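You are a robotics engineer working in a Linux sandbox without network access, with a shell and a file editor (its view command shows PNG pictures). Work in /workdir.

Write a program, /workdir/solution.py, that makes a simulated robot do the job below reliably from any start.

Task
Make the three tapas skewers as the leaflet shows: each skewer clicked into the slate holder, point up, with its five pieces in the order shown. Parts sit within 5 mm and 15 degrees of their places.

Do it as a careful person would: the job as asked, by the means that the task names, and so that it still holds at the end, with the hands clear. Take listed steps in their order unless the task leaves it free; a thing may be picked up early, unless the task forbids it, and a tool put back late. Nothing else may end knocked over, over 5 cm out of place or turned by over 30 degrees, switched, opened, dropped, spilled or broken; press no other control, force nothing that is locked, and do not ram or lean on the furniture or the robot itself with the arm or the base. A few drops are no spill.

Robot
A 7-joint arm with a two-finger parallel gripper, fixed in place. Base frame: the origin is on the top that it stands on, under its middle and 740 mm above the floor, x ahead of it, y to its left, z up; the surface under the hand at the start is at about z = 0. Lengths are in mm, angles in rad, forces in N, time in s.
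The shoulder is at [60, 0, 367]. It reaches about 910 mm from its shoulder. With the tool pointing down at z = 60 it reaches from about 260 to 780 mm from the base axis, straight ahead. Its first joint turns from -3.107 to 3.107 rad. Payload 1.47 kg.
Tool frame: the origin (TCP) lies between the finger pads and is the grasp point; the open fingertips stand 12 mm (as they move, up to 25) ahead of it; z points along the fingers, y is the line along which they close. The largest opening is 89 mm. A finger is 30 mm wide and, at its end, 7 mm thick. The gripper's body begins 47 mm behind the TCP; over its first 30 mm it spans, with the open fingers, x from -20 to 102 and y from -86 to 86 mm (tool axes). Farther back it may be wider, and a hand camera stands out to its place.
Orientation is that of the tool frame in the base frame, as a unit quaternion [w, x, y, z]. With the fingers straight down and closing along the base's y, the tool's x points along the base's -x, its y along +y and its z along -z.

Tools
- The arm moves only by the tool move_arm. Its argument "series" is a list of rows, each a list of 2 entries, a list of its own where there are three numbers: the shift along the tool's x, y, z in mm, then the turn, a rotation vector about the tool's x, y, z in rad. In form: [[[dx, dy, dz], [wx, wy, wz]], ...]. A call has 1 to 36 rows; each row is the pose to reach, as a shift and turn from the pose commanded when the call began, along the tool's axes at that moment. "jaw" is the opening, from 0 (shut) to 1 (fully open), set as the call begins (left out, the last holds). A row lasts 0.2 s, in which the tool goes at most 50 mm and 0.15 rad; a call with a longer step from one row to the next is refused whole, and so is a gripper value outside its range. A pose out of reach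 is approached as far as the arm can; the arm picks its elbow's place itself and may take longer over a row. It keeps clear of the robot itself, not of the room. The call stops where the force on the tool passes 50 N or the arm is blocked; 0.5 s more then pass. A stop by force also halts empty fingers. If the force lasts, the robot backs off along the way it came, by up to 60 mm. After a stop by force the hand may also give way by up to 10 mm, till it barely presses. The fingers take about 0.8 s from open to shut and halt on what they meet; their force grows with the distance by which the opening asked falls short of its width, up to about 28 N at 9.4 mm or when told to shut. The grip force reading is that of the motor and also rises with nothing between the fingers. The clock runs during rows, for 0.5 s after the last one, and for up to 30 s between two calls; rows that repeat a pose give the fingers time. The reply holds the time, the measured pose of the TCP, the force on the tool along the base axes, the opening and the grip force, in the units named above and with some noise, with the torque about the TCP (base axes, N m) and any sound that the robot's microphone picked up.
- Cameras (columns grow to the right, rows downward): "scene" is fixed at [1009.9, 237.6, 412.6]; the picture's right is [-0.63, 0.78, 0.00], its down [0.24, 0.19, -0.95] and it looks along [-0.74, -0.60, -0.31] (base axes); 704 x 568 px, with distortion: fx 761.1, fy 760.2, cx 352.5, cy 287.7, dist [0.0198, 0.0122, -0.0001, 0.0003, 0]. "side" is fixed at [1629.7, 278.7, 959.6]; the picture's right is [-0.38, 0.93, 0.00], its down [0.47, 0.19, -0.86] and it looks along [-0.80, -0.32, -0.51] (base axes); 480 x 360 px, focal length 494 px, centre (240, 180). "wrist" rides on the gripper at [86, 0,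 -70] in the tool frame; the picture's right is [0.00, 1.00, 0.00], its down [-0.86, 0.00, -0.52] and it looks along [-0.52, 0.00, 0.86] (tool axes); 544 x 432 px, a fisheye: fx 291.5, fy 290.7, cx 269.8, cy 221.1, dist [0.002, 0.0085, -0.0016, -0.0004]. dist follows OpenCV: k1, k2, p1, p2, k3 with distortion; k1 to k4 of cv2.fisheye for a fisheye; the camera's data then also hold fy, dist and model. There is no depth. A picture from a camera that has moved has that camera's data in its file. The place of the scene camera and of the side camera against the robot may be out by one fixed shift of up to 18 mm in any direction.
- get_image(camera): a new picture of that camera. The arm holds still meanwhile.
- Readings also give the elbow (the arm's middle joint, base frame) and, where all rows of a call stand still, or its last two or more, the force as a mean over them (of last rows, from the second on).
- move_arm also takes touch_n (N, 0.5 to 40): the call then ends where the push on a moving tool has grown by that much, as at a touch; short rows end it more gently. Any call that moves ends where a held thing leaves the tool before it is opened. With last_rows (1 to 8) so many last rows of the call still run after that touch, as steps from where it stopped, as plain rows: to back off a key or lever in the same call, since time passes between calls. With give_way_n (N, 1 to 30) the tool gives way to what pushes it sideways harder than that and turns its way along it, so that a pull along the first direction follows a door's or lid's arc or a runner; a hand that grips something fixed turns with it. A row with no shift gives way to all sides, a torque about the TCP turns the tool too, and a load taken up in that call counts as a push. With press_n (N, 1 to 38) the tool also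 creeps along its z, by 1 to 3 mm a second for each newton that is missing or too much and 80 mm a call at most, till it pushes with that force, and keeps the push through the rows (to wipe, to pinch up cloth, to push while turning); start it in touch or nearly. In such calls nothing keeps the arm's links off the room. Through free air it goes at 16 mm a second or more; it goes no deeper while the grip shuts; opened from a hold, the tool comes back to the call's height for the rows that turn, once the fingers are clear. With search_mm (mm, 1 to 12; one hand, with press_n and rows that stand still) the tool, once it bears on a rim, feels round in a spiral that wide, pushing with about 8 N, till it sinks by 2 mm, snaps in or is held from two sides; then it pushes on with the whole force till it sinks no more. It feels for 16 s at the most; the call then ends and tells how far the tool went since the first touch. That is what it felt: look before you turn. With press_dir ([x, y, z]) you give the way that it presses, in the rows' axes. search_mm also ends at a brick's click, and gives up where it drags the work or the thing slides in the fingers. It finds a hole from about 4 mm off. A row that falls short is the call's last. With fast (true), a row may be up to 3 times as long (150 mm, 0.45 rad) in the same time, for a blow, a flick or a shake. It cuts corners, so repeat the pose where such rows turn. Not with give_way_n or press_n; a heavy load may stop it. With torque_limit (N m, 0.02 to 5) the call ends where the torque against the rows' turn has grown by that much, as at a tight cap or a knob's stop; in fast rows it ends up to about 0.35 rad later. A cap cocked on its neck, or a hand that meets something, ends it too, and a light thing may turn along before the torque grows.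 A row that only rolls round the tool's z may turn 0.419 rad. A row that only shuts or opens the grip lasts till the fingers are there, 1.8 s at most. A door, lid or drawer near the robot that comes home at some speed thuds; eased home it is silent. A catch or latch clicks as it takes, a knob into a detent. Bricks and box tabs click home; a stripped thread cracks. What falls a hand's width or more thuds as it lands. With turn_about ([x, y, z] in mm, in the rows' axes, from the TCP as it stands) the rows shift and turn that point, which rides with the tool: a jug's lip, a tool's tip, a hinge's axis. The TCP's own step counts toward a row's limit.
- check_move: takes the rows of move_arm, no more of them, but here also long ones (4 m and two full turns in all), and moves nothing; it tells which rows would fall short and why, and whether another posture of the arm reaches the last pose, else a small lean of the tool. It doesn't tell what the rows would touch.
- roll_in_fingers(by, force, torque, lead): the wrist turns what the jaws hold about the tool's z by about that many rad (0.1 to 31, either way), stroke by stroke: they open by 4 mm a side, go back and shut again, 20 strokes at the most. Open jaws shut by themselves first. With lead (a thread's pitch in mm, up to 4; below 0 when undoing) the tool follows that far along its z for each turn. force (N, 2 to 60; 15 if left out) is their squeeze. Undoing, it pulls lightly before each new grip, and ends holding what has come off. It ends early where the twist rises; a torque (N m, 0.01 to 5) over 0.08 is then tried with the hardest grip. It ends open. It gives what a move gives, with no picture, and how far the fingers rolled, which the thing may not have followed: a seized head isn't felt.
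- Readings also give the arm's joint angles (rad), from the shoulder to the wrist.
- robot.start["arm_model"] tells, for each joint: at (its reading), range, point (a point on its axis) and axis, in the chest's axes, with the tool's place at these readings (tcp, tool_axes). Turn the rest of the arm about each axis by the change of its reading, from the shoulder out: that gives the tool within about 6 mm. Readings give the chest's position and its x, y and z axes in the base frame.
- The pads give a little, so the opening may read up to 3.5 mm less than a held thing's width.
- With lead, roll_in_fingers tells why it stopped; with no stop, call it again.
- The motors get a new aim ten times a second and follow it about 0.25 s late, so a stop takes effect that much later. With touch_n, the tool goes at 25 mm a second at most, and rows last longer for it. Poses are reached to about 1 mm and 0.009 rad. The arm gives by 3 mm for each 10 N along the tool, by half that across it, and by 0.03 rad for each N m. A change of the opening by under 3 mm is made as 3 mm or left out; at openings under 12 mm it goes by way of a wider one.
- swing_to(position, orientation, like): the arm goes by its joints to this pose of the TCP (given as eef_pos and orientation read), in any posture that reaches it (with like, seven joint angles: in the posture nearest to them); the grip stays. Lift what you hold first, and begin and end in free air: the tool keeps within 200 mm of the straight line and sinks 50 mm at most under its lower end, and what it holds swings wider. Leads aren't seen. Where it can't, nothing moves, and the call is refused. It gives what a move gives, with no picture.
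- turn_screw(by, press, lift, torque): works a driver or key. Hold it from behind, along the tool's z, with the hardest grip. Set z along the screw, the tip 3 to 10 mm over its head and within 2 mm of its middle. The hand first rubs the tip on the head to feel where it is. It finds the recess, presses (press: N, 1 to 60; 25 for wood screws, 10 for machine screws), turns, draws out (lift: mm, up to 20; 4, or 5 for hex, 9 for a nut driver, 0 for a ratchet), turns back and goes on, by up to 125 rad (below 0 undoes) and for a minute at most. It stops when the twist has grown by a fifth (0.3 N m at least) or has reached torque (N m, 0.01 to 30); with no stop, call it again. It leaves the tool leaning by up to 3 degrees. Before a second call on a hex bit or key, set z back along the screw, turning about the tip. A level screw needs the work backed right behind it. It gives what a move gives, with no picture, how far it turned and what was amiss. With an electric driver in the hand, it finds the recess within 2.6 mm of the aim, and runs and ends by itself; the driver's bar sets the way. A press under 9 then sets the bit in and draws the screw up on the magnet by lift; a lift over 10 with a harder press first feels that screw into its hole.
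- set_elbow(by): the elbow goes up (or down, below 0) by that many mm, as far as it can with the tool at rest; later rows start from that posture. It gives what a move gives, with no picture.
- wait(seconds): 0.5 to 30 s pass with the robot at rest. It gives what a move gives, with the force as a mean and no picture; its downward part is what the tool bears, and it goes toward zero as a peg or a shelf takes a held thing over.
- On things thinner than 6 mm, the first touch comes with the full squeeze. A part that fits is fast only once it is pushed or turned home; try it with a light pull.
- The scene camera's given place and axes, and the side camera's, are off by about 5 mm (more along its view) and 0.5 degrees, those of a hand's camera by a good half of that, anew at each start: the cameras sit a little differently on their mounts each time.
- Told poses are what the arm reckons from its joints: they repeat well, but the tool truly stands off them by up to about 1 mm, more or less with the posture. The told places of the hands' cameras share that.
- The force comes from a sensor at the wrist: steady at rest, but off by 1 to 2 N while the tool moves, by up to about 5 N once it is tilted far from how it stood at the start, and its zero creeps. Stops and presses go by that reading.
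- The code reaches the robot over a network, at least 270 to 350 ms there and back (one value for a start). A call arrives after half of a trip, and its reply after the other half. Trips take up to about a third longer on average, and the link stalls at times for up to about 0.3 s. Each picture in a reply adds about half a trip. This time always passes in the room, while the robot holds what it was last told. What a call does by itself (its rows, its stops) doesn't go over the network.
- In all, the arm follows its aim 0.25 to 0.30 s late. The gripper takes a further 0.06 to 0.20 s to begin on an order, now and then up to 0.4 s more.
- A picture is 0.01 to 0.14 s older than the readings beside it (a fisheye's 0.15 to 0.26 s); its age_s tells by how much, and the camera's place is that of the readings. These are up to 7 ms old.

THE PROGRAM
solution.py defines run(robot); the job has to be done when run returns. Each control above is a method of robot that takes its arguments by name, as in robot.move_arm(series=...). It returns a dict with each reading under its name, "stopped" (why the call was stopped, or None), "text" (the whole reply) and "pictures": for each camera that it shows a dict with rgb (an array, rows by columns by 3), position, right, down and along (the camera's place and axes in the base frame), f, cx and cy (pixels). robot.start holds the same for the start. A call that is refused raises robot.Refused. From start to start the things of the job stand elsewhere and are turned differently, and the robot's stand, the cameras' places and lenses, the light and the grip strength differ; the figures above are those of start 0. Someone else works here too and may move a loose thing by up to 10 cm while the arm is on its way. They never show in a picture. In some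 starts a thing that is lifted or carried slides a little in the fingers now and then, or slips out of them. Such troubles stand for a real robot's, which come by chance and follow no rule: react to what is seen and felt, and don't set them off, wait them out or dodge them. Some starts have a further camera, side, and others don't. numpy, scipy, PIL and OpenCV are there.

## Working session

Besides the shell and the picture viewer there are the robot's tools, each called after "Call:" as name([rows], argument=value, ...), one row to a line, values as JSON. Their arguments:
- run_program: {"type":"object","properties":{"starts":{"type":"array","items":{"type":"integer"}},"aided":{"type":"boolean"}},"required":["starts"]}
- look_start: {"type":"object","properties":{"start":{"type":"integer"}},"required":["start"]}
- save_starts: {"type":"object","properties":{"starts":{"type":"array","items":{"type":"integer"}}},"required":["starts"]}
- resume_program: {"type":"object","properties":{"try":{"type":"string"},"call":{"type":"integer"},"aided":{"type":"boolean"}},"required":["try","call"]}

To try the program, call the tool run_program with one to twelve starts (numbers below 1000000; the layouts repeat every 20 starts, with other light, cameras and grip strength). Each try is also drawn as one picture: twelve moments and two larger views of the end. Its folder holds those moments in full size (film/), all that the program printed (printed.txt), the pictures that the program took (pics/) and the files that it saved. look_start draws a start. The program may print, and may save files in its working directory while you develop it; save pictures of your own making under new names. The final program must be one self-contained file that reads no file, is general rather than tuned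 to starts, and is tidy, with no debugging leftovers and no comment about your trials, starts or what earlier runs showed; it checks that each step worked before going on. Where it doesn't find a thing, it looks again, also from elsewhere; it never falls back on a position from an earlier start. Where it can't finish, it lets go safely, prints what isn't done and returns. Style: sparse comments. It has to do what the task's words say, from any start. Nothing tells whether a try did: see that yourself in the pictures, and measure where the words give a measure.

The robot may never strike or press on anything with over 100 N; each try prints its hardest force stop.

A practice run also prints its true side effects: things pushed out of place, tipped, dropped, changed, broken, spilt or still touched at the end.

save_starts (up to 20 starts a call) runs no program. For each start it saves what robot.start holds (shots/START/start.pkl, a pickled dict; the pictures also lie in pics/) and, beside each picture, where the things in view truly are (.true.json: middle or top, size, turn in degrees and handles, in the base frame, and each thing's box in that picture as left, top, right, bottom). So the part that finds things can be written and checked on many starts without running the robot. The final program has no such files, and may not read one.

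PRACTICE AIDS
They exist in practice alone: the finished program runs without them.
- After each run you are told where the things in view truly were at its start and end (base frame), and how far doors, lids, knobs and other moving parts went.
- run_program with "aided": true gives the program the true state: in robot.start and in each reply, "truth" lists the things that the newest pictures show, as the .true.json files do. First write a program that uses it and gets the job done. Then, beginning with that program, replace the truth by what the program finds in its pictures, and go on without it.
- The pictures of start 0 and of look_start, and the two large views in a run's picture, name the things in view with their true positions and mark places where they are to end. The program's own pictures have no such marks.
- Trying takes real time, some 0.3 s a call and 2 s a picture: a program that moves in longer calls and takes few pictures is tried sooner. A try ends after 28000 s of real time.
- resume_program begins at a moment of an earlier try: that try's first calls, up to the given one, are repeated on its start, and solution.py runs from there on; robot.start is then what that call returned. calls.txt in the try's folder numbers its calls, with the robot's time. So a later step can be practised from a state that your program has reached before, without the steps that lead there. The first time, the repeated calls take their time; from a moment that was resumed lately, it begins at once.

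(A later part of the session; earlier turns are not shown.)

```bash
cd /workdir && cat build.sh && wc -l dev/*.py && cat dev/p1_base.py
```

```text
#!/bin/bash
# build.sh dev|final [extra]
cd /workdir
if [ "$1" = final ]; then cat dev/p[0-9]_*.py | grep -v '#D$' > solution.py
else cat dev/p[0-9]_*.py $2 dev/dbg.py > solution.py; fi
python -m pyflakes solution.py 2>/dev/null; python -c "import ast;ast.parse(open('solution.py').read())"; wc -l solution.py
   56 dev/dbg.py
   19 dev/e1.py
   33 dev/e10.py
   36 dev/e11.py
   20 dev/e2.py
   16 dev/e3.py
   21 dev/e4.py
   28 dev/e5.py
   35 dev/e6.py
   25 dev/e7.py
   17 dev/e8.py
   38 dev/e9.py
   36 dev/kin.py
   38 dev/lib0.py
   40 dev/lib1.py
  263 dev/p1_base.py
   97 dev/p2_holder.py
  152 dev/p3_arm.py
  159 dev/p4_pieces.py
  226 dev/p5_world.py
  399 dev/p6_job.py
 1754 total
"""Three tapas skewers: click the skewers into the slate holder, then thread them layer by layer.

The hand leans, camera on top, so that the camera looks down the bore of the held piece
and the skewer passes between the hand's body and the camera.
"""
import itertools
from collections import namedtuple
from functools import cached_property

import cv2
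import numpy as np
from scipy.optimize import least_squares
from scipy.spatial.transform import Rotation

RECIPES = {
    "red": ["gherkin", "onion", "tomato", "black olive", "green olive"],
    "yellow": ["chorizo", "cheese", "green olive", "cheese", "tomato"],
    "white": ["chorizo", "onion", "gherkin", "green olive", "black olive"],
}

# end, bore: radii of the flat end and of the hole; bite: how far the jaws close under the width;
# mouth: least edge strength of the hole on a standing piece; colours: see View.tint.
Shape = namedtuple("Shape", "radius height end bore bite mouth colours")
SHAPES = {
    "green olive": Shape(11.0, 26.0, 5.5, 3.8, 3.6, 0.38, [(-0.11, -0.66, -0.52)]),
    "black olive": Shape(10.0, 22.0, 5.0, 3.8, 3.4, 0.26, [(-0.09, 0.22, -1.7), (-0.1, 0.25, -1.1)]),
    "onion": Shape(11.8, 20.0, 6.3, 3.8, 3.5, 0.35, [(-0.01, 0.03, 0.05)]),
    "tomato": Shape(13.1, 24.0, 5.5, 4.0, 4.8, 0.48, [(1.2, -0.72, -0.65)]),
    "chorizo": Shape(15.0, 12.0, 14.8, 3.4, 2.0, 0.3, [(0.72, -0.45, -0.75)]),
    "gherkin": Shape(12.0, 16.0, 11.8, 3.4, 3.6, 0.36, [(-0.04, -0.41, -0.1), (-0.4, -0.3, -1.2)]),
    "cheese": Shape(10.0, 16.0, 9.9, 2.8, 2.2, 0.42, [(0.06, -0.25, 0.05)]),
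    "skewer": Shape(6.0, 40.0, 5.9, 1.6, 12.0, 0.0, [(0.27, -0.45, -0.3)]),
}
FOODS = [kind for kind in SHAPES if kind != "skewer"]
TRAY_BLUE = 0.44
HOLDER_SIZE = np.array([220.0, 90.0, 32.0])
HOLE_PITCH, DOT_OFFSET, DOT_RADIUS = 70.0, 30.0, 6.0
HANDLE_LENGTH, SHAFT_LENGTH, SEAT_DEPTH = 40.0, 122.0, 18.0
TRAY_FLOOR, TRAY_RIM, SOCKET_TOP = 4.0, 10.0, 18.0

UP = np.array([0.0, 0.0, 1.0])
FULL_OPENING, FINGERTIP, LEAN = 89.0, 25.0, 38.0
CRUISE, OVERHEAD = 205.0, 330.0


class Trouble(Exception):
    pass


def unit(v):
    return v / np.linalg.norm(v, axis=-1, keepdims=True)


def turn(vector):
    return Rotation.from_rotvec(vector).as_matrix()


def angle_between(a, b):
    return Rotation.from_matrix(a.T @ b).magnitude()


def heading(degrees):
    angle = np.radians(degrees)
    return np.stack([np.cos(angle), np.sin(angle), 0 * angle], axis=-1)


def bearing(v):
    return np.degrees(np.arctan2(v[1], v[0]))


def wrap(degrees, period=360.0):
    return (degrees + period / 2) % period - period / 2


def yawed(degrees):
    return turn(np.multiply.outer(np.radians(degrees), UP))


def apart(a, b):
    return np.linalg.norm((a - b)[..., :2], axis=-1)


def attitude(azimuth, lean):
    """Tool axes with the camera toward the azimuth and the body leaning away from it."""
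    h, s, c = heading(azimuth), np.sin(np.radians(lean)), np.cos(np.radians(lean))
    x, z = c * h + s * UP, s * h - c * UP
    return np.column_stack([x, np.cross(z, x), z])


def lattice(low, high, step):
    ticks = [np.linspace(a, b, int(np.ceil((b - a) / step)) + 1) for a, b in zip(low, high)]
    return np.stack(np.meshgrid(*ticks), axis=-1).reshape(-1, len(ticks))


def climb(score, start, spread, count=60, rounds=6):
    """Cross-entropy search for the parameters with the highest score."""
    random = np.random.default_rng(0)
    best, spread = np.array(start, float), np.array(spread, float)
    for _ in range(rounds):
        tries = best + spread * random.standard_normal((count, len(best)))
        tries[0] = best
        values = score(tries)
        best = tries[values.argmax()]
        elite = tries[np.argsort(-values)[:max(count // 8, 5)]]
        spread = 0.25 * spread + 0.6 * np.sqrt(((elite - best) ** 2).mean(axis=0))
    return best, values.max()


def hand_boxes(opening):
    """Corners (low, high) of the hand's parts in the tool frame, for y >= 0; fingers first."""
    w, tip = opening / 2, FINGERTIP - 13 * (opening / FULL_OPENING) ** 3
    return np.array([
        [(-15, w, tip - 42), (15, w + 7, tip)],
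        [(-12, w, tip - 60), (12, w + 13, tip - 14)],
        [(-15, w, -50), (15, w + 30, tip - 42)],
        [(-15, w, -90), (15, 53 + 0.74 * w, -32)],
        [(-24, 0, -90), (28, 52, -47)],
        [(-38, 0, -160), (38, 52, -85)],
        [(-56, 0, -140), (-24, 20, -83)],
        [(-50, 0, -330), (50, 50, -160)],
        [(38, 0, -140), (90, 10, -108)],
        [(74, 0, -108), (113, 16, -66)],
    ], float)


class View:
    """One picture of the hand's fisheye, with the error of its mount taken out."""

    def __init__(self, picture, p, R, opening, mount, white=None):
        self.rgb = picture["rgb"].astype(np.float32)
        self.focal = np.array([picture["f"], picture["fy"]])
        self.centre = np.array([picture["cx"], picture["cy"]])
        self.dist = picture["dist"]
        self.told = (np.array(picture["position"]),
                     np.column_stack([picture["right"], picture["down"], picture["along"]]))
        self.p, self.R, self.opening, self.white = p, R, opening, white
        self.remount(mount)

    def remount(self, mount):
        position, axes = self.told
        self.eye = position + axes @ mount[3:]
        self.axes = axes @ turn(mount[:3])

    def stretch(self, angle):
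        a2, k = angle * angle, self.dist
        return 1 + a2 * (k[0] + a2 * (k[1] + a2 * (k[2] + a2 * k[3])))

    def project(self, points):
        q = (points - self.eye) @ self.axes
        r = np.hypot(q[..., 0], q[..., 1]) + 1e-9
        angle = np.minimum(np.arctan2(r, q[..., 2]), 1.6)
        return q[..., :2] * (angle * self.stretch(angle) / r)[..., None] * self.focal + self.centre

    def on_level(self, point, z):
        """Where the line of sight through the point meets the level z."""
        return self.eye + (point - self.eye) * (z - self.eye[2]) / (point[2] - self.eye[2])

    @cached_property
    def tint(self):
        """Red against green, blue against yellow and brightness: logarithms, nought for the table."""
        r, g, b = cv2.split(np.log(cv2.GaussianBlur(self.rgb, (0, 0), 0.7) / self.white + 0.04))
        return np.dstack([r - g, b - (r + g) / 2, (r + g) / 2]).astype(np.float32)

    @cached_property
    def wood(self):
        return self.tint[..., 0] - self.tint[..., 1]

    @cached_property
    def slopes(self):
        weighted = np.dstack([self.tint[..., :2], np.exp(self.tint[..., 2] / 2) * 1.6])
        return [cv2.Sobel(weighted, -1, *order, scale=1 / 8) for order in ((1, 0), (0, 1))]

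    @cached_property
    def free(self):
        """1 where the picture shows the room, 0 on the hand and outside the image circle."""
        mask = np.zeros(self.rgb.shape[:2], np.float32)
        cv2.circle(mask, self.centre.astype(int), int(1.08 * self.focal[0]), 1, -1)
        for side, (low, high) in itertools.product((1, -1), hand_boxes(self.opening)[:5]):
            self.cover(mask, self.p + (lattice(low, high, 20) * [1, side, 1]) @ self.R.T)
        return mask

    def cover(self, mask, points):
        cv2.fillConvexPoly(mask, cv2.convexHull(self.project(points).round().astype(np.int32)), 0)

    def at(self, image, points):
        return sample(image, self.project(points))


def sample(image, pixels):
    grid = pixels.reshape(-1, pixels.shape[-2] if pixels.ndim > 1 else 1, 2).astype(np.float32)
    values = cv2.remap(image, grid[..., 0], grid[..., 1], cv2.INTER_LINEAR)
    return values.reshape(pixels.shape[:-1] + image.shape[2:])


def level_grid(centre, reach, step):
    """Points of a level square round the centre; rows run along y, columns along x."""
    t = np.arange(-reach, reach + step / 2, step)
    x, y = np.meshgrid(t, t)
    return centre + np.dstack([x, y, np.zeros_like(x)])


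def ring_mean(image, inner, outer):
    n = int(outer + 1)
    r = np.hypot(*np.mgrid[-n:n + 1, -n:n + 1])
    kernel = np.clip(outer + 0.5 - r, 0, 1) * np.clip(r - inner + 0.5, 0, 1)
    return cv2.filter2D(image, -1, kernel / kernel.sum())


def peaks(score, least, spacing):
    top = cv2.dilate(score, np.ones((2 * spacing + 1,) * 2, np.uint8))
    found = np.argwhere((score >= top) & (score > least))
    return [tuple(i) for i in found[np.argsort(-score[tuple(found.T)])]]


def unlike(tints, colour):
    """Distance from a colour in units of its usual scatter."""
    noise = 0.04 + 0.03 * colour[2] ** 2
    spread = np.float32([noise + 0.14 * abs(colour[0]), noise + 0.02 + 0.18 * abs(colour[1]), 0.35])
    return np.linalg.norm((tints - np.float32(colour)) / spread, axis=-1)


def resembles(tint, kind):
    return min(unlike(tint, colour) for colour in SHAPES[kind].colours) < 5


class Kinematics:
    def __init__(self, start):
        model, chest = start["arm_model"], np.array(start["chest position"])
        self.at = np.array(model["at"])
        self.low, self.high = np.array(model["range"]).T
        self.points = np.array(model["point"]) + chest
        self.axes = unit(np.array(model["axis"]))
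        self.tcp = np.array(model["tcp"]) + chest
        self.tool = Rotation.from_matrix(np.array(model["tool_axes"]).T).as_matrix()
        self.foot = self.points[0] * [1, 1, 0]

    def forward(self, q):
        R, t, points, axes = np.eye(3), np.zeros(3), [], []
        for point, axis, step in zip(self.points, self.axes, turn(self.axes * (q - self.at)[:, None])):
            points.append(R @ point + t)
            axes.append(R @ axis)
            t = t + R @ (point - step @ point)
            R = R @ step
        return R @ self.tcp + t, R @ self.tool, np.array(points), np.array(axes)

    def margin(self, q):
        """Distance in rad from the joint limits, the stretched or folded elbow and the flat wrist."""
        return min((q - self.low).min(), (self.high - q).min(), q[3] - 0.45, 2.95 - q[3], q[5] - 0.1)

    def posture(self, p, R):
        """An elbow-up posture for the pose, swivelled off the joint limits, and its margin."""
        facing = bearing(p - 200 * R[:, 2] - self.foot)
        roll = wrap(facing - bearing(np.cross(UP, R[:, 1])) + 40) - 40
        q = np.array([np.radians(facing), 0.3, 0.0, 2.0, 0.0, 1.0, np.clip(np.radians(roll), -2.7, 2.7)])
        for i in range(30):
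            at, tool, points, axes = self.forward(q)
            error = np.append((p - at) / 300, Rotation.from_matrix(R @ tool.T).as_rotvec())
            J = np.vstack([np.cross(axes, at - points).T / 300, axes.T])
            inverse = J.T @ np.linalg.inv(J @ J.T + 1e-3 * np.eye(6))
            relief = (np.maximum(self.low + 0.4 - q, 0) - np.maximum(q - self.high + 0.4, 0)) * (i < 22)
            step = inverse @ error + 2 * (relief - inverse @ J @ relief)
            q = q + step * min(1.0, 0.4 / (np.abs(step).max() + 1e-9))
        return q, self.margin(q) if np.linalg.norm(error) < 3e-3 else -1.0
```

```bash
cd /workdir && cat dev/p2_holder.py && cat dev/p3_arm.py
```

```text
def on_slate(view, dots):
    """Whether the holder that goes with the dots would be dark nearly all over."""
    holder = Holder.from_dots(dots)
    top = holder.top + lattice((-100, -36, 0), (100, 18, 0), 10) @ yawed(holder.yaw).T
    return np.percentile(view.at(view.rgb, top)[:, 1], 75) < 0.7 * view.at(view.rgb, dots[2])[1]


def find_dots(view):
    """Rough places of the holder's red, yellow and white dots, or None."""
    step = 1.5
    grid = level_grid(np.append(view.eye[:2], HOLDER_SIZE[2]), 450, step)
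    top = view.at(view.rgb, grid) + 4
    spot, around = ring_mean(top, -1, 4 / step), ring_mean(top, 9 / step, 13 / step)
    contrast = np.log(spot[..., 0] / around.max(axis=2))
    kinds = {"red": [], "yellow": [], "white": []}
    for i in peaks(contrast, 0.35, 6)[:200]:
        r, g, b = spot[i]
        kind = "red" if r > 1.35 * g else "yellow" if g > 1.5 * b else "white"
        kinds[kind].append((grid[i], contrast[i]))
    best, best_score = None, 0.0
    for (red, a), (yellow, b) in itertools.product(kinds["red"], kinds["yellow"]):
        if abs(np.linalg.norm(red - yellow) - HOLE_PITCH) < 5:
            for white, c in kinds["white"]:
                dots = np.array([red, yellow, white])
                if np.linalg.norm(red + white - 2 * yellow) < 6 and min(a, b, c) > best_score and on_slate(view, dots):
                    best, best_score = dots, min(a, b, c)
    return best


def dot_place(view, guess):
    """The middle of the dot near the guess, or None if it isn't seen whole."""
    step = 0.33
    grid = level_grid(guess, 15, step)
    red = cv2.GaussianBlur(view.at(view.rgb, grid)[..., 0], (0, 0), 1.0)
    slate, bright = np.percentile(red, [35, 96])
    _, _, stats, centres = cv2.connectedComponentsWithStats((red > (slate + bright) / 2).astype(np.uint8))
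    for (x, y, w, h, area), centre in zip(stats[1:], centres[1:]):
        round_enough = np.abs(np.array([w, h, 2 * np.sqrt(area / np.pi)]) * step - 2 * DOT_RADIUS).max() < 1.8
        if round_enough and bright > 1.4 * slate and min(x, y) > 0 and max(x + w, y + h) < len(red):
            return grid[0, 0] + np.append(centre * step, 0)
    return None


class Holder:
    """Middle of the slate's top and its yaw; its x runs from the white dot to the red one."""

    def __init__(self, top, yaw):
        self.top, self.yaw = top, yaw

    @classmethod
    def from_dots(cls, dots):
        yaw = bearing(dots[0] - dots[2])
        return cls(dots.mean(axis=0) - DOT_OFFSET * heading(yaw + 90), yaw)

    def place(self, x, y=0.0, z=0.0):
        return self.top + yawed(self.yaw) @ [x, y, z]

    def hole(self, index):
        return self.place((1 - index) * HOLE_PITCH)

    def dots(self):
        return np.array([self.place((1 - index) * HOLE_PITCH, DOT_OFFSET) for index in range(3)])


def finger_offset(views):
    """How far to the side of the tool's axis the middle between the fingers shows."""
    step = 0.1
    y, z = np.meshgrid(np.arange(-700, 701) * step, np.arange(-15, 8, 2.0))
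    lines = np.dstack([np.full_like(y, 15), y, z])
    shade = np.mean([np.log(view.at(view.rgb, view.p + lines @ view.R.T)[..., 1] + 10) for view in views], axis=0)
    match = sum(np.convolve(edges, -edges) for edges in np.gradient(cv2.GaussianBlur(shade, (0, 0), 2), axis=1))
    middle = len(match) // 2
    return (match[middle - 50:middle + 51].argmax() - 50) * step / 2


def calibrate(views, holder):
    """The camera's mount error and the holder, from the dots in views from several sides."""
    seen = [(view, i, dot_place(view, dot)) for view in views for i, dot in enumerate(holder.dots())]
    seen = [(view, i, view.project(place)) for view, i, place in seen if place is not None]
    if len(seen) < 9:
        raise Trouble("the holder's dots are not seen well enough")

    def misfit(x):
        dots = Holder(x[6:9], x[9]).dots()
        for view in views:
            view.remount(x[:6])
        errors = [view.project(dots[i]) - pixel for view, i, pixel in seen]
        priors = [x[:3] / 0.005, x[3:6] / 3.0, [(x[8] - HOLDER_SIZE[2]) / 1.0]]
        return np.concatenate(errors + [0.3 * np.concatenate(priors)])

    fit = least_squares(misfit, np.concatenate([np.zeros(6), holder.top, [holder.yaw]]),
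                        x_scale=[0.003] * 3 + [1.0] * 7, loss="soft_l1")
    if np.abs(misfit(fit.x)).max() > 3:
        raise Trouble("the views of the holder disagree")
    return fit.x[:6] - [0, 0, 0, finger_offset(views), 0, 0], Holder(fit.x[6:9], fit.x[9])


class Pose:
    """The hand by its pinch point (level with the pads' lowest corner), azimuth and lean."""

    def __init__(self, point, azimuth, lean=LEAN):
        self.point, self.azimuth, self.lean = np.array(point, float), azimuth, lean
        self.R = attitude(azimuth, lean)
        x = -13 * np.clip(lean / LEAN, -1, 1)
        self.p = self.point - self.R @ [x, 0, FINGERTIP] + UP * (15 - abs(x)) * abs(self.R[2, 0])

    def at(self, z):
        return Pose([*self.point[:2], z], self.azimuth, self.lean)

    def shifted(self, by):
        return Pose(self.point + by, self.azimuth, self.lean)

    def holding(self, spot, point):
        """Shifted so that a spot of the tool lies at the point."""
        return self.shifted(point - self.p - self.R @ spot)

    def toward(self, goal, step):
        by, azimuth, lean = goal.point - self.point, goal.azimuth - self.azimuth, goal.lean - self.lean
        n = int(np.ceil(max(np.linalg.norm(by) / step, np.hypot(azimuth, lean) / 7.0, 1e-6)))
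        return [Pose(self.point + by * t, self.azimuth + azimuth * t, self.lean + lean * t)
                for t in np.arange(1, n + 1) / n]


def clearance(poses, opening, cloud):
    """Least gap between the hand and the obstacles; at the fingers a gap counts threefold."""
    boxes = hand_boxes(opening)
    middle, half, weight = boxes.mean(axis=1), np.diff(boxes, axis=1)[:, 0] / 2, np.ones(len(boxes))
    weight[:2] = 3
    least = 50.0
    for pose in poses:
        local = (cloud[:, :3] - pose.p) @ pose.R
        local[:, 1] = np.abs(local[:, 1])
        near = (local[:, 1] < 125) & (np.abs(local[:, 0] - 28) < 125) & (local[:, 2] < 55)
        gaps = np.linalg.norm(np.maximum(np.abs(local[near, None] - middle) - half, 0), axis=2) - cloud[near, 3:]
        lowest = pose.p[2] + middle @ pose.R[2] - half @ np.abs(pose.R[2])
        least = min(least, (gaps * weight).min(initial=least), lowest[2:].min() - TRAY_FLOOR)
        if least <= 0:
            break
    return least


def between(start, end):
    """Frames from one frame to another, in steps that a row can take."""
    shift, twist = end[0] - start[0], Rotation.from_matrix(start[1].T @ end[1]).as_rotvec()
    n = int(max(np.linalg.norm(shift) / 45, np.linalg.norm(twist) / 0.14)) + 1
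    return [(start[0] + shift * t, start[1] @ turn(twist * t)) for t in np.arange(1, n + 1) / n]


class Arm:
    def __init__(self, robot):
        self.robot, self.model, self.pose = robot, Kinematics(robot.start), None
        self.mount, self.white, self.snapped = np.zeros(6), None, False
        self.read(robot.start)
        self.aim = self.p, self.R

    def read(self, reply):
        self.p, self.R = np.array(reply["eef_pos"]), Rotation.from_quat(np.roll(reply["orientation"], -1)).as_matrix()
        self.opening, self.squeeze, self.stopped = reply["opening"], reply["grasp_force"], reply.get("stopped") or ""
        self.snapped |= any(line.startswith("heard") and "snap" in line for line in reply.get("text", "").splitlines())

    def rows(self, frames):
        p, R = self.aim
        return [[(R.T @ (to - p)).tolist(), Rotation.from_matrix(R.T @ axes).as_rotvec().tolist()]
                for to, axes in frames]

    def follow(self, frames, width=None, **options):
        """Runs the frames; the aim is mostly kept by dead reckoning, which is steadier than the readings."""
        if width is not None:
            options["jaw"] = float(np.clip(width / FULL_OPENING, 0, 1))
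        frames = [frame for start, end in zip([self.aim] + frames, frames) for frame in between(start, end)]
        for i in range(0, len(frames), 36):
            part = frames[i:i + 36]
            self.read(self.robot.move_arm(series=self.rows(part), **options))
            p, R = part[-1]
            off = max(np.linalg.norm(self.p - p), 130 * angle_between(self.R, R))
            if self.stopped or off > 4:
                self.aim = self.p, self.R
                return False
            gain = 0.2 if off < 1.2 else 0.6
            self.aim = p + gain * (self.p - p), R @ turn(gain * Rotation.from_matrix(R.T @ self.R).as_rotvec())
        return True

    def go(self, *goals, step=40.0, **options):
        poses = [self.pose]
        for goal in goals:
            poses += poses[-1].toward(goal, step)
        arrived = self.follow([(pose.p, pose.R) for pose in poses[1:] + poses[-1:]], **options)
        near = min(poses, key=lambda pose: np.linalg.norm(pose.p - self.p) + 200 * angle_between(pose.R, self.R))
        self.pose = poses[-1] if arrived else near.shifted(self.p - near.p)
        return arrived

    def spot(self, point):
        """Tool coordinates of a point once the closing fingers have centred it."""
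        return (point - self.p) @ self.R * [1, 0, 1]

    def where(self, spot):
        return self.p + self.R @ spot

    def bring(self, spot, target, **options):
        """Shifts a spot of the tool to the target, reckoned from where the tool reads now."""
        self.aim, self.pose = (self.p, self.aim[1]), self.pose.shifted(self.p - self.pose.p)
        return self.go(self.pose.shifted(target - self.where(spot)), **options)

    def rise(self, z):
        """Straight up from wherever the tool is."""
        p, R = self.aim
        self.follow([(p + UP * max(z - p[2], 0), R)])

    def grip(self, width):
        self.follow([self.aim] * 2, width)

    def press(self, force, rows, **options):
        """Pushes straight down."""
        self.read(self.robot.move_arm(series=self.rows([self.aim] * rows), press_n=force,
                                      press_dir=(-self.aim[1][2]).tolist(), **options))
        self.aim, self.pose = (self.p, self.R), self.pose.shifted(self.p - self.pose.p)

    def swing(self, pose):
        """Up, then by the joints; where that is refused, once more from a roomier place."""
        self.pose, (q, _) = None, self.model.posture(pose.p, pose.R)
        goal = {"position": pose.p.tolist(), "orientation": np.roll(Rotation.from_matrix(pose.R).as_quat(), 1).tolist()}
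        self.rise(OVERHEAD + FINGERTIP)
        if self.stopped:
            return False
        try:
            self.read(self.robot.swing_to(like=q.tolist(), **goal))
        except self.robot.Refused:
            self.follow([(self.model.foot + 460 * heading(self.facing(self.p)) + UP * (OVERHEAD + 60), self.aim[1])])
            self.read(self.robot.swing_to(**goal))
        arrived = not self.stopped and np.linalg.norm(self.p - pose.p) < 4
        self.aim, self.pose = ((pose.p, pose.R), pose) if arrived else ((self.p, self.R), None)
        return arrived

    def ease(self, *poses):
        return min(self.model.posture(pose.p, pose.R)[1] for pose in poses)

    def facing(self, point):
        return bearing(point - self.model.foot)

    def unwound(self, point, azimuth):
        """The azimuth, counted so that the wrist need not pass its stop."""
        middle = self.facing(point) + 40
        return middle + wrap(azimuth - middle)

    def look(self):
        picture = self.robot.get_image(camera="wrist")["pictures"]["wrist"]
        return View(picture, self.p, self.R, self.opening, self.mount, self.white)
```

```bash
cd /workdir && cat dev/p4_pieces.py
```

```text
CIRCLE = heading(np.arange(5, 366, 20.0))


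def silhouettes(kind, centres, frames, eye):
    """Closed outlines of a shape as seen from the eye, for many places at once."""
    shape, sight = SHAPES[kind], centres - eye
    along = unit(sight)
    across = unit(np.cross(along, [0.6, 0.8, 0.0]))
    normals = CIRCLE @ np.stack([across, np.cross(along, across), along], axis=1)
    normals = (normals - (along * shape.radius / np.linalg.norm(sight, axis=1)[:, None])[:, None]) @ frames
    half = shape.height / 2
    if kind == "cheese":
        points = np.sign(normals) * [shape.radius, shape.radius, half]
    else:
        c2, flat = half ** 2 / (1 - (shape.end / shape.radius) ** 2), np.hypot(normals[..., :1], normals[..., 1:2])
        z = np.clip(c2 * normals[..., 2:] / np.sqrt(c2 * normals[..., 2:] ** 2 + (shape.radius * flat) ** 2), -half, half)
        points = np.dstack([normals[..., :2] / flat * shape.radius * np.sqrt(1 - z * z / c2), z])
    return centres[:, None] + points @ frames.transpose(0, 2, 1)


def edge_strength(view, curves, steps):
    """Mean strength, 0 to 1, of the picture's edges along each of the curves."""
    pixels = view.project(curves)
    runs = np.diff(pixels, axis=1)[:, :, None]
    length = np.linalg.norm(runs, axis=-1) + 1e-6
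    pixels = (pixels[:, :-1, None] + runs * (np.arange(steps)[:, None] + 0.5) / steps).reshape(len(curves), -1, 2)
    dx, dy = (sample(image, pixels).reshape(runs.shape[:2] + (steps, 3)) for image in view.slopes)
    across = np.linalg.norm(dx * runs[..., 1:] - dy * runs[..., :1], axis=-1) / length
    along = np.linalg.norm(dx * runs[..., :1] + dy * runs[..., 1:], axis=-1) / length
    strength = np.maximum(across - 0.7 * along, 0)
    return ((strength / (strength + 0.12)).mean(axis=2) * length[..., 0]).sum(axis=1) / length.sum(axis=(1, 2))


def woodiness(view, shafts, axes):
    """How far shafts through the points stand out from what is beside them."""
    side = 4.5 * unit(np.cross(shafts - view.eye, axes))
    left, middle, right = (view.at(view.wood, shafts + k * side) for k in (-1, 0, 1))
    return view.at(view.free, shafts) * np.clip(middle - np.maximum(left, right), 0, 0.5)


def evidence(view, kind, centres, frames):
    """How well the outline and the bore's mouth, or a fallen skewer's shaft, show; for many places at once."""
    shape, axes = SHAPES[kind], frames[:, :, 2]
    facing = (unit(view.eye - centres) * axes).sum(axis=1)
    ends = centres + np.sign(facing)[:, None] * axes * shape.height / 2

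    def on_end(curve):
        return ends[:, None] + curve @ frames.transpose(0, 2, 1)

    outline = edge_strength(view, silhouettes(kind, centres, frames, view.eye), 5 if kind == "cheese" else 2)
    if shape.end > 0.9 * shape.radius:
        rim = heading(np.arange(45, 406, 90.0)) * np.sqrt(2) if kind == "cheese" else CIRCLE
        outline = 0.6 * outline + 0.4 * edge_strength(view, on_end(rim * shape.end), 36 // (len(rim) - 1))
    if kind == "skewer":
        shafts = centres[:, None] + axes[:, None] * (shape.height / 2 + SHAFT_LENGTH * np.linspace(0.05, 0.85, 14))[:, None]
        return outline, 3 * woodiness(view, shafts, axes[:, None]).mean(axis=1) * (1 - np.abs(axes[:, 2]))
    mouth = edge_strength(view, on_end(CIRCLE[::2] * shape.bore), 2)
    return outline, mouth * np.clip(3 * np.abs(facing) - 0.5, 0, 1)


class Piece:
    """A piece, or a skewer's handle, by its middle and its axes; the third runs along the bore or to the point."""

    def __init__(self, kind, centre, frame=np.eye(3)):
        self.kind, self.shape, self.centre, self.frame = kind, SHAPES[kind], np.array(centre, float), frame
        self.rounded = self.shape.end < 0.9 * self.shape.radius
        self.outline = self.mouth = self.off_colour = self.merit = 0.0
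        self.examined = False

    @property
    def upright(self):
        return abs(self.frame[2, 2]) > 0.97

    @property
    def foot(self):
        return self.centre - UP * self.extent(UP)

    def extent(self, direction):
        """Half the size along a direction."""
        x, y, z = np.abs(direction @ self.frame)
        across = self.shape.radius * (x + y if self.kind == "cheese" else np.hypot(x, y))
        along = z * self.shape.height / 2
        return np.hypot(across, along) if self.rounded else across + along

    def balls(self):
        """Balls (x, y, z, radius) that cover it."""
        radius, half = self.shape.radius, self.shape.height / 2
        if self.kind != "skewer":
            return np.array([[*self.centre, 1.15 * max(radius, half) + 1]])
        along = np.arange(3 - half, half + SHAFT_LENGTH, 4.0)
        return np.column_stack([self.centre + np.outer(along, self.frame[:, 2]), np.where(along < half, radius, 2.0)])

    def fitted(self, views, pose, spread, count=60, rounds=6):
        """The best fitting piece among pose(parameters), which gives centres and frames."""
        def score(tries):
            seen = [evidence(view, self.kind, *pose(tries)) for view in views]
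            return np.mean([outline + 0.35 * mouth for outline, mouth in seen], axis=0)

        best, value = climb(score, np.zeros(len(spread)), spread, count, rounds)
        centres, frames = pose(best[None])
        piece = Piece(self.kind, centres[0], frames[0])
        piece.outline, piece.mouth = np.mean([evidence(view, self.kind, centres, frames) for view in views], axis=0)[:, 0]
        piece.off_colour = np.mean([piece.colour_misfit(view) for view in views])
        piece.merit = value - 0.12 * piece.off_colour
        return piece

    def standing(self, views, spread=2.5):
        """Fits the place on its level, and for cheese the turn."""
        def pose(tries):
            return self.centre + tries * [1, 1, 0], yawed(tries[:, 2]) @ self.frame

        if self.kind == "cheese":
            return self.fitted(views, pose, [spread, spread, 25.0], 160, 7)
        return self.fitted(views, pose, [spread, spread, 0.0])

    def lying(self, views, floor, tilt, yaw, spread):
        """Fits the place and the direction of the axis, which is tilted by about so much."""
        shape, skewer = self.shape, self.kind == "skewer"
        centre = np.append(self.centre[:2], floor + (0.96 * shape.radius if tilt > 70 else (shape.radius + shape.height / 2) / 2))

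        def pose(tries):
            tilts = turn(np.outer(np.radians(tilt + tries[:, 4]), [0, 1, 0]))
            return centre + tries[:, :3], yawed(yaw + tries[:, 3]) @ tilts

        spreads = [4.0, 4.0, 2.0, spread, 4.0] if skewer else [2.0, 2.0, 0.5, spread, 5.0 * self.rounded]
        return self.fitted(views, pose, spreads, 100, 7 + 5 * skewer)

    def resting(self, views, floor):
        """The best fit among all the ways in which it may have come to rest."""
        if self.kind == "skewer":
            fits = [self.lying(views, floor, 90, yaw, 8) for yaw in range(0, 360, 15)]
        else:
            fits = [Piece(self.kind, [*self.centre[:2], floor + self.shape.height / 2]).standing(views)]
            fits += [self.lying(views, floor, 90, yaw, 15) for yaw in range(0, 180, 30)]
            fits += [self.lying(views, floor, 50, yaw, 20) for yaw in range(0, 360, 40) if self.rounded]
        return max(fits, key=lambda piece: piece.merit)

    def tints(self, view):
        outline = silhouettes(self.kind, self.centre[None], self.frame[None], view.eye)[0]
        return view.at(view.tint, self.centre + (outline - self.centre) * np.array([0.5, 0.7])[:, None, None]).reshape(-1, 3)

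    def colour_misfit(self, view):
        tints = self.tints(view)
        return np.percentile(np.min([unlike(tints, colour) for colour in self.shape.colours], axis=0), 40)


def blobs(view, least):
    """Places and tints of whatever is about as large as a piece and unlike its surroundings."""
    step = 2.0
    grid = level_grid(np.append(view.eye[:2], 14.0), 0.9 * view.eye[2] + 20, step)
    top = view.at(view.tint, grid)
    inside, smooth = ring_mean(top, 2 / step, 8 / step), cv2.GaussianBlur(top, (0, 0), 1.0)
    shifts = (heading(np.arange(0, 360, 30.0))[:, :2] * 21 / step).round().astype(int)
    contrast = np.sort([np.linalg.norm((inside - np.roll(smooth, shift, (0, 1))) * [1.5, 1.5, 1], axis=2)
                        for shift in shifts], axis=0)[1:5].mean(axis=0)
    return [(grid[i], inside[i]) for i in peaks(contrast.astype(np.float32), least, 7)
            if min(*i, len(grid) - max(i)) > 21 / step]
```

```bash
cd /workdir && cat dev/p5_world.py
```

```text
LEAFLET = (-212.0, 0.0), (212.0, 306.0)
LEAFLET_LEAN = 30.0
DARK_PRINT = [((73, 26), (195, 75)), ((-46, 21), (45, 43)), ((-195, 208), (-78, 238))]
PEDESTAL = (-135.0, -132.0, 105.0), (155.0, 132.0, 105.0)
RANGE = 520.0


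def on_leaflet(places, spots):
    """Points of the leaning board, for its places (x, y, yaw) and spots (across, up) on it."""
    lean = np.radians(LEAFLET_LEAN)
    points = np.column_stack([-spots[:, 0], -np.sin(lean) * spots[:, 1], np.cos(lean) * spots[:, 1]])
    return points @ np.swapaxes(yawed(places[..., 2]), -1, -2) + (places * [1, 1, 0])[..., None, :]


def border(low, high, step):
    points = lattice(low, high, step)
    return points[(np.isclose(points, low) | np.isclose(points, high))[:, :2].any(axis=1)]


def find_leaflet(views, holder):
    def match(gap):
        dark = np.vstack([border(np.add(low, 3), np.add(high, -3), 9) for low, high in DARK_PRINT])
        light = np.vstack([border(np.add(low, -gap), np.add(high, gap), 9) for low, high in DARK_PRINT])

        def score(places):
            total = 0.0
            for view, (spots, sign) in itertools.product(views, ((dark, -1), (light, 1))):
                pixels = view.project(on_leaflet(places, spots))
                shade = np.clip(sample(view.tint, pixels)[..., 2] + 0.5, -0.3, 0.3)
                total = total + sign * (shade * sample(view.free, pixels)).mean(axis=1)
            return total / len(views)
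        return score

    behind = np.append(holder.place(0, -170)[:2], holder.yaw)
    place, _ = climb(match(7), behind, [50, 30, 8], 500, 5)
    place, quality = climb(match(3), place, [4, 4, 1], 100, 6)
    note("leaflet", place, quality)  #D
    if quality < 0.07:
        raise Trouble("the leaflet is not found")
    return place


def find_trays(views, holder):
    """Middle, half size and yaw of each tray."""
    step = 2.0
    grid = level_grid(holder.top * [1, 1, 0] + 8 * UP, 600, step)
    seen = [view.at(view.free, grid) * unit(view.eye - grid)[..., 2] ** 4 for view in views]
    blue = sum(w * (view.at(view.tint, grid)[..., 1] > TRAY_BLUE / 2) for view, w in zip(views, seen))
    mask = cv2.morphologyEx((blue > 0.5 * sum(seen) + 0.01).astype(np.uint8), cv2.MORPH_OPEN, np.ones((7, 7)))
    trays = []
    for contour in cv2.findContours(mask, cv2.RETR_EXTERNAL, cv2.CHAIN_APPROX_NONE)[0]:
        middle, size, yaw = cv2.minAreaRect(contour)
        if min(size) * step > 150:
            trays.append(((grid[0, 0] + np.append(middle, 0) * step) * [1, 1, 0], np.array(size) * step / 2, yaw))
    return trays


def find_skewers(views, holder):
    """Places of upright skewers, the plainest first."""
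    heights = TRAY_FLOOR + HANDLE_LENGTH + np.linspace(14, 0.8 * SHAFT_LENGTH, 8)

    def score(feet):
        shafts = feet[..., None, :] + np.outer(heights, UP)
        seen = sum(view.at(view.free, shafts).sum(axis=-1) for view in views)
        return sum(woodiness(view, shafts, UP).sum(axis=-1) for view in views) / (seen + len(heights) / 2)

    found = []
    for x in (-330, 0, 330):
        grid = level_grid(holder.place(x, -20) * [1, 1, 0], 190, 2.0)
        for i in peaks(score(grid).astype(np.float32), 0.06, 12)[:6]:
            near = level_grid(grid[i], 2.5, 0.25).reshape(-1, 3)
            fine = score(near)
            note("skewer?", near[fine.argmax()], round(fine.max(), 2))  #D
            if fine.max() > 0.13 and all(apart(grid[i], other) > 10 for _, other in found):
                found.append((fine.max(), near[fine.argmax()]))
    return [place for _, place in sorted(found, key=lambda pair: -pair[0])]


class World:
    """What stands where: the holder, the leaflet, the trays, the skewers and the pieces."""

    def __init__(self):
        self.holder = self.table = self.leaflet = None
        self.trays, self.sockets, self.pieces, self.stacks, self.dismissed = [], [], [], {}, []

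    def survey(self, views, holder):
        self.holder, self.table = holder, holder.top[2] - HOLDER_SIZE[2]
        self.leaflet, self.trays, self.pieces = find_leaflet(views, holder), find_trays(views, holder), []
        for place in find_skewers(views, holder):
            if self.missing("skewer") and all(apart(place, holder.hole(index)) > 9 for index in self.stacks):
                sunk = min(apart(place, holder.hole(index)) for index in range(len(RECIPES))) < 6
                level = self.surface(place) - sunk * (SEAT_DEPTH - 1.5)
                self.pieces.append(Piece("skewer", place + UP * (level + HANDLE_LENGTH / 2)))
        self.sockets += [skewer.foot for skewer in self.pieces if not self.sockets]
        for view in views:
            self.observe(view)
        for index, stack in self.stacks.items():
            for kind in list(RECIPES.values())[index][len(stack):][:1]:
                if self.missing(kind) and self.bears(views, index, kind):
                    stack.append(kind)
        for kind in SHAPES:
            if self.missing(kind):
                self.suspect(views, kind)

    def of_kind(self, kind):
        return [piece for piece in self.pieces if piece.kind == kind]

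    def missing(self, kind):
        wanted = sum((["skewer"] + recipe).count(kind) for recipe in RECIPES.values())
        placed = sum((["skewer"] + stack).count(kind) for stack in self.stacks.values())
        return max(wanted - placed - len(self.of_kind(kind)), 0)

    def forget(self, piece):
        self.pieces = [other for other in self.pieces if apart(other.centre, piece.centre) > 6]

    def surface(self, point):
        if (np.abs((point - self.holder.top) @ yawed(self.holder.yaw))[:2] < HOLDER_SIZE[:2] / 2).all():
            return self.holder.top[2]
        inside = any((np.abs((point - middle) @ yawed(yaw))[:2] < half).all() for middle, half, yaw in self.trays)
        return self.table + TRAY_FLOOR * inside

    def stack_top(self, index):
        filled = sum(SHAPES[kind].height for kind in self.stacks[index])
        return self.holder.hole(index) + UP * (HANDLE_LENGTH - SEAT_DEPTH + filled)

    def point_of(self, index):
        return self.holder.hole(index) + UP * (HANDLE_LENGTH - SEAT_DEPTH + SHAFT_LENGTH)

    def posts(self):
        """Upright round things as (foot, top, radius)."""
        posts = [(foot, foot[2] + SOCKET_TOP - TRAY_FLOOR, 11.0) for foot in self.sockets]
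        for index, stack in self.stacks.items():
            foot = self.holder.hole(index)
            posts += [(foot, self.stack_top(index)[2], 15.0 if stack else 6.0), (foot, self.point_of(index)[2], 2.0)]
        return posts

    def obstacles(self, but=None):
        """Balls (x, y, z, radius) on everything that the hand must keep off, but one piece."""
        size = HOLDER_SIZE / 2 * [1, 1, 0]
        parts = [(self.holder.top + lattice(-size, size, 7) @ yawed(self.holder.yaw).T, 0.0),
                 (on_leaflet(self.leaflet, lattice(*LEAFLET, 11)), 4.0), (lattice(*PEDESTAL, 14), 2.0)]
        for middle, half, yaw in self.trays:
            rim = border([*(2.5 - half), 0], [*(half - 2.5), 0], 3) @ yawed(yaw).T
            parts.append((middle + rim + UP * (self.table + TRAY_RIM - 3), 3.0))
        for foot, top, radius in self.posts():
            parts.append((lattice(foot, [*foot[:2], max(top - 0.6 * radius, foot[2])], 5), radius))
        balls = [np.column_stack([points, np.full(len(points), radius)]) for points, radius in parts]
        others = [piece for piece in self.pieces if but is None or apart(piece.centre, but.centre) > 6]
        return np.vstack(balls + [piece.balls() for piece in others])

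    def shows(self, view):
        """A test of whether a loose piece at a point would show whole, and from above, in the picture."""
        mask = view.free.copy()
        for low in lattice(LEAFLET[0], np.array(LEAFLET[1]) - [106, 102], 106):
            view.cover(mask, on_leaflet(self.leaflet, lattice(low + [0, 6], low + [106, 108], 55)))
        view.cover(mask, lattice(*PEDESTAL, 60))
        handles = [(skewer.foot, skewer.foot[2] + HANDLE_LENGTH, 6.0) for skewer in self.of_kind("skewer") if skewer.upright]
        for foot, top, radius in self.posts() + handles:
            if radius > 3:
                view.cover(mask, np.vstack([foot + CIRCLE * radius, [*foot[:2], top] + CIRCLE * radius]))

        def test(point, radius=11):
            steep = view.eye[2] - point[2] > 0.75 * np.linalg.norm(view.eye - point)
            return steep and view.at(mask, point + CIRCLE * radius).min() > 0.99
        return test

    def behind_holder(self, point, eye):
        crossing = point + (eye - point) * (self.holder.top[2] + 3 - point[2]) / (eye[2] - point[2])
        return self.surface(point) < SOCKET_TOP < self.surface(crossing)

    def ground(self, view, spot):
        """The level on which a thing rests that shows at this spot."""
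        level = self.surface(view.on_level(spot, self.holder.top[2] + 10))
        return level if level > SOCKET_TOP else self.surface(spot)

    def observe(self, view):
        """Brings the pieces up to date where the picture shows them well."""
        shown, found = self.shows(view), []
        for spot, tint in blobs(view, 0.15):
            if shown(spot) and apart(spot, self.holder.top) < RANGE:
                level = self.ground(view, spot)
                fits = [Piece(kind, view.on_level(spot, level + SHAPES[kind].height / 2)).standing([view])
                        for kind in FOODS if resembles(tint, kind)]
                found += [piece for piece in fits if piece.merit > 0.42 and piece.outline > 0.33]
        kept = [piece for piece in self.pieces if piece.kind in FOODS
                and (not shown(piece.centre) or piece.colour_misfit(view) < 2.5)]
        self.pieces = self.of_kind("skewer")
        for piece in sorted(found, key=lambda piece: -piece.merit) + kept:
            if all(apart(piece.centre, other.centre) > 15 for other in self.pieces):
                self.pieces.append(piece)

    def suspect(self, views, kind):
        """Takes the likeliest of the unexplained blobs for the missing things of a kind."""
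        tests, fits = [(view, self.shows(view)) for view in views], []

        def unexplained(point, others):
            return all(apart(point, other.centre) > 13 for other in others)

        for view, shown in tests:
            for spot, tint in blobs(view, 0.1):
                if shown(spot, 2) and apart(spot, self.holder.top) < RANGE and resembles(tint, kind):
                    level = self.ground(view, spot)
                    piece = Piece(kind, view.on_level(spot, level + SHAPES[kind].radius))
                    clear = [other for other, test in tests
                             if test(piece.centre, 2) and not self.behind_holder(piece.centre, other.eye)]
                    if clear and unexplained(piece.centre, self.pieces + [fit for fit in fits if fit.merit > 0.3]):
                        clear.sort(key=lambda other: np.linalg.norm(other.eye - piece.centre))
                        fits.append(piece.resting(clear[:3], level))
        for piece in fits:
            piece.merit -= 0.15 * sum(apart(piece.centre, place) < 15 for place in self.dismissed)
        for piece in sorted(fits, key=lambda piece: -piece.merit):
            if piece.merit > 0.0: note("   suspect", piece.kind, piece.centre, piece.frame[:, 2], np.round([piece.merit, piece.outline, piece.mouth, piece.off_colour], 2).tolist())  #D
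            if self.missing(kind) and piece.merit > 0.05 and unexplained(piece.centre, self.pieces):
                self.pieces.append(piece)

    def bears(self, views, index, kind):
        """Whether the pictures show such a piece on top of what the skewer is known to bear."""
        centre = self.stack_top(index) + UP * SHAPES[kind].height / 2
        views = [view for view in views if view.at(view.free, centre + CIRCLE * 5).min() > 0.99]
        if not views:
            return False
        top = Piece(kind, centre, yawed(self.holder.yaw)).standing(views, 1.0)
        note("on skewer", top.centre - centre, round(bearing(top.frame[:, 0])), np.round([top.merit, top.outline, top.mouth, top.off_colour], 2).tolist())  #D
        return top.outline > 0.33 and top.off_colour < 2.6 and apart(top.centre, centre) < 4.5
```

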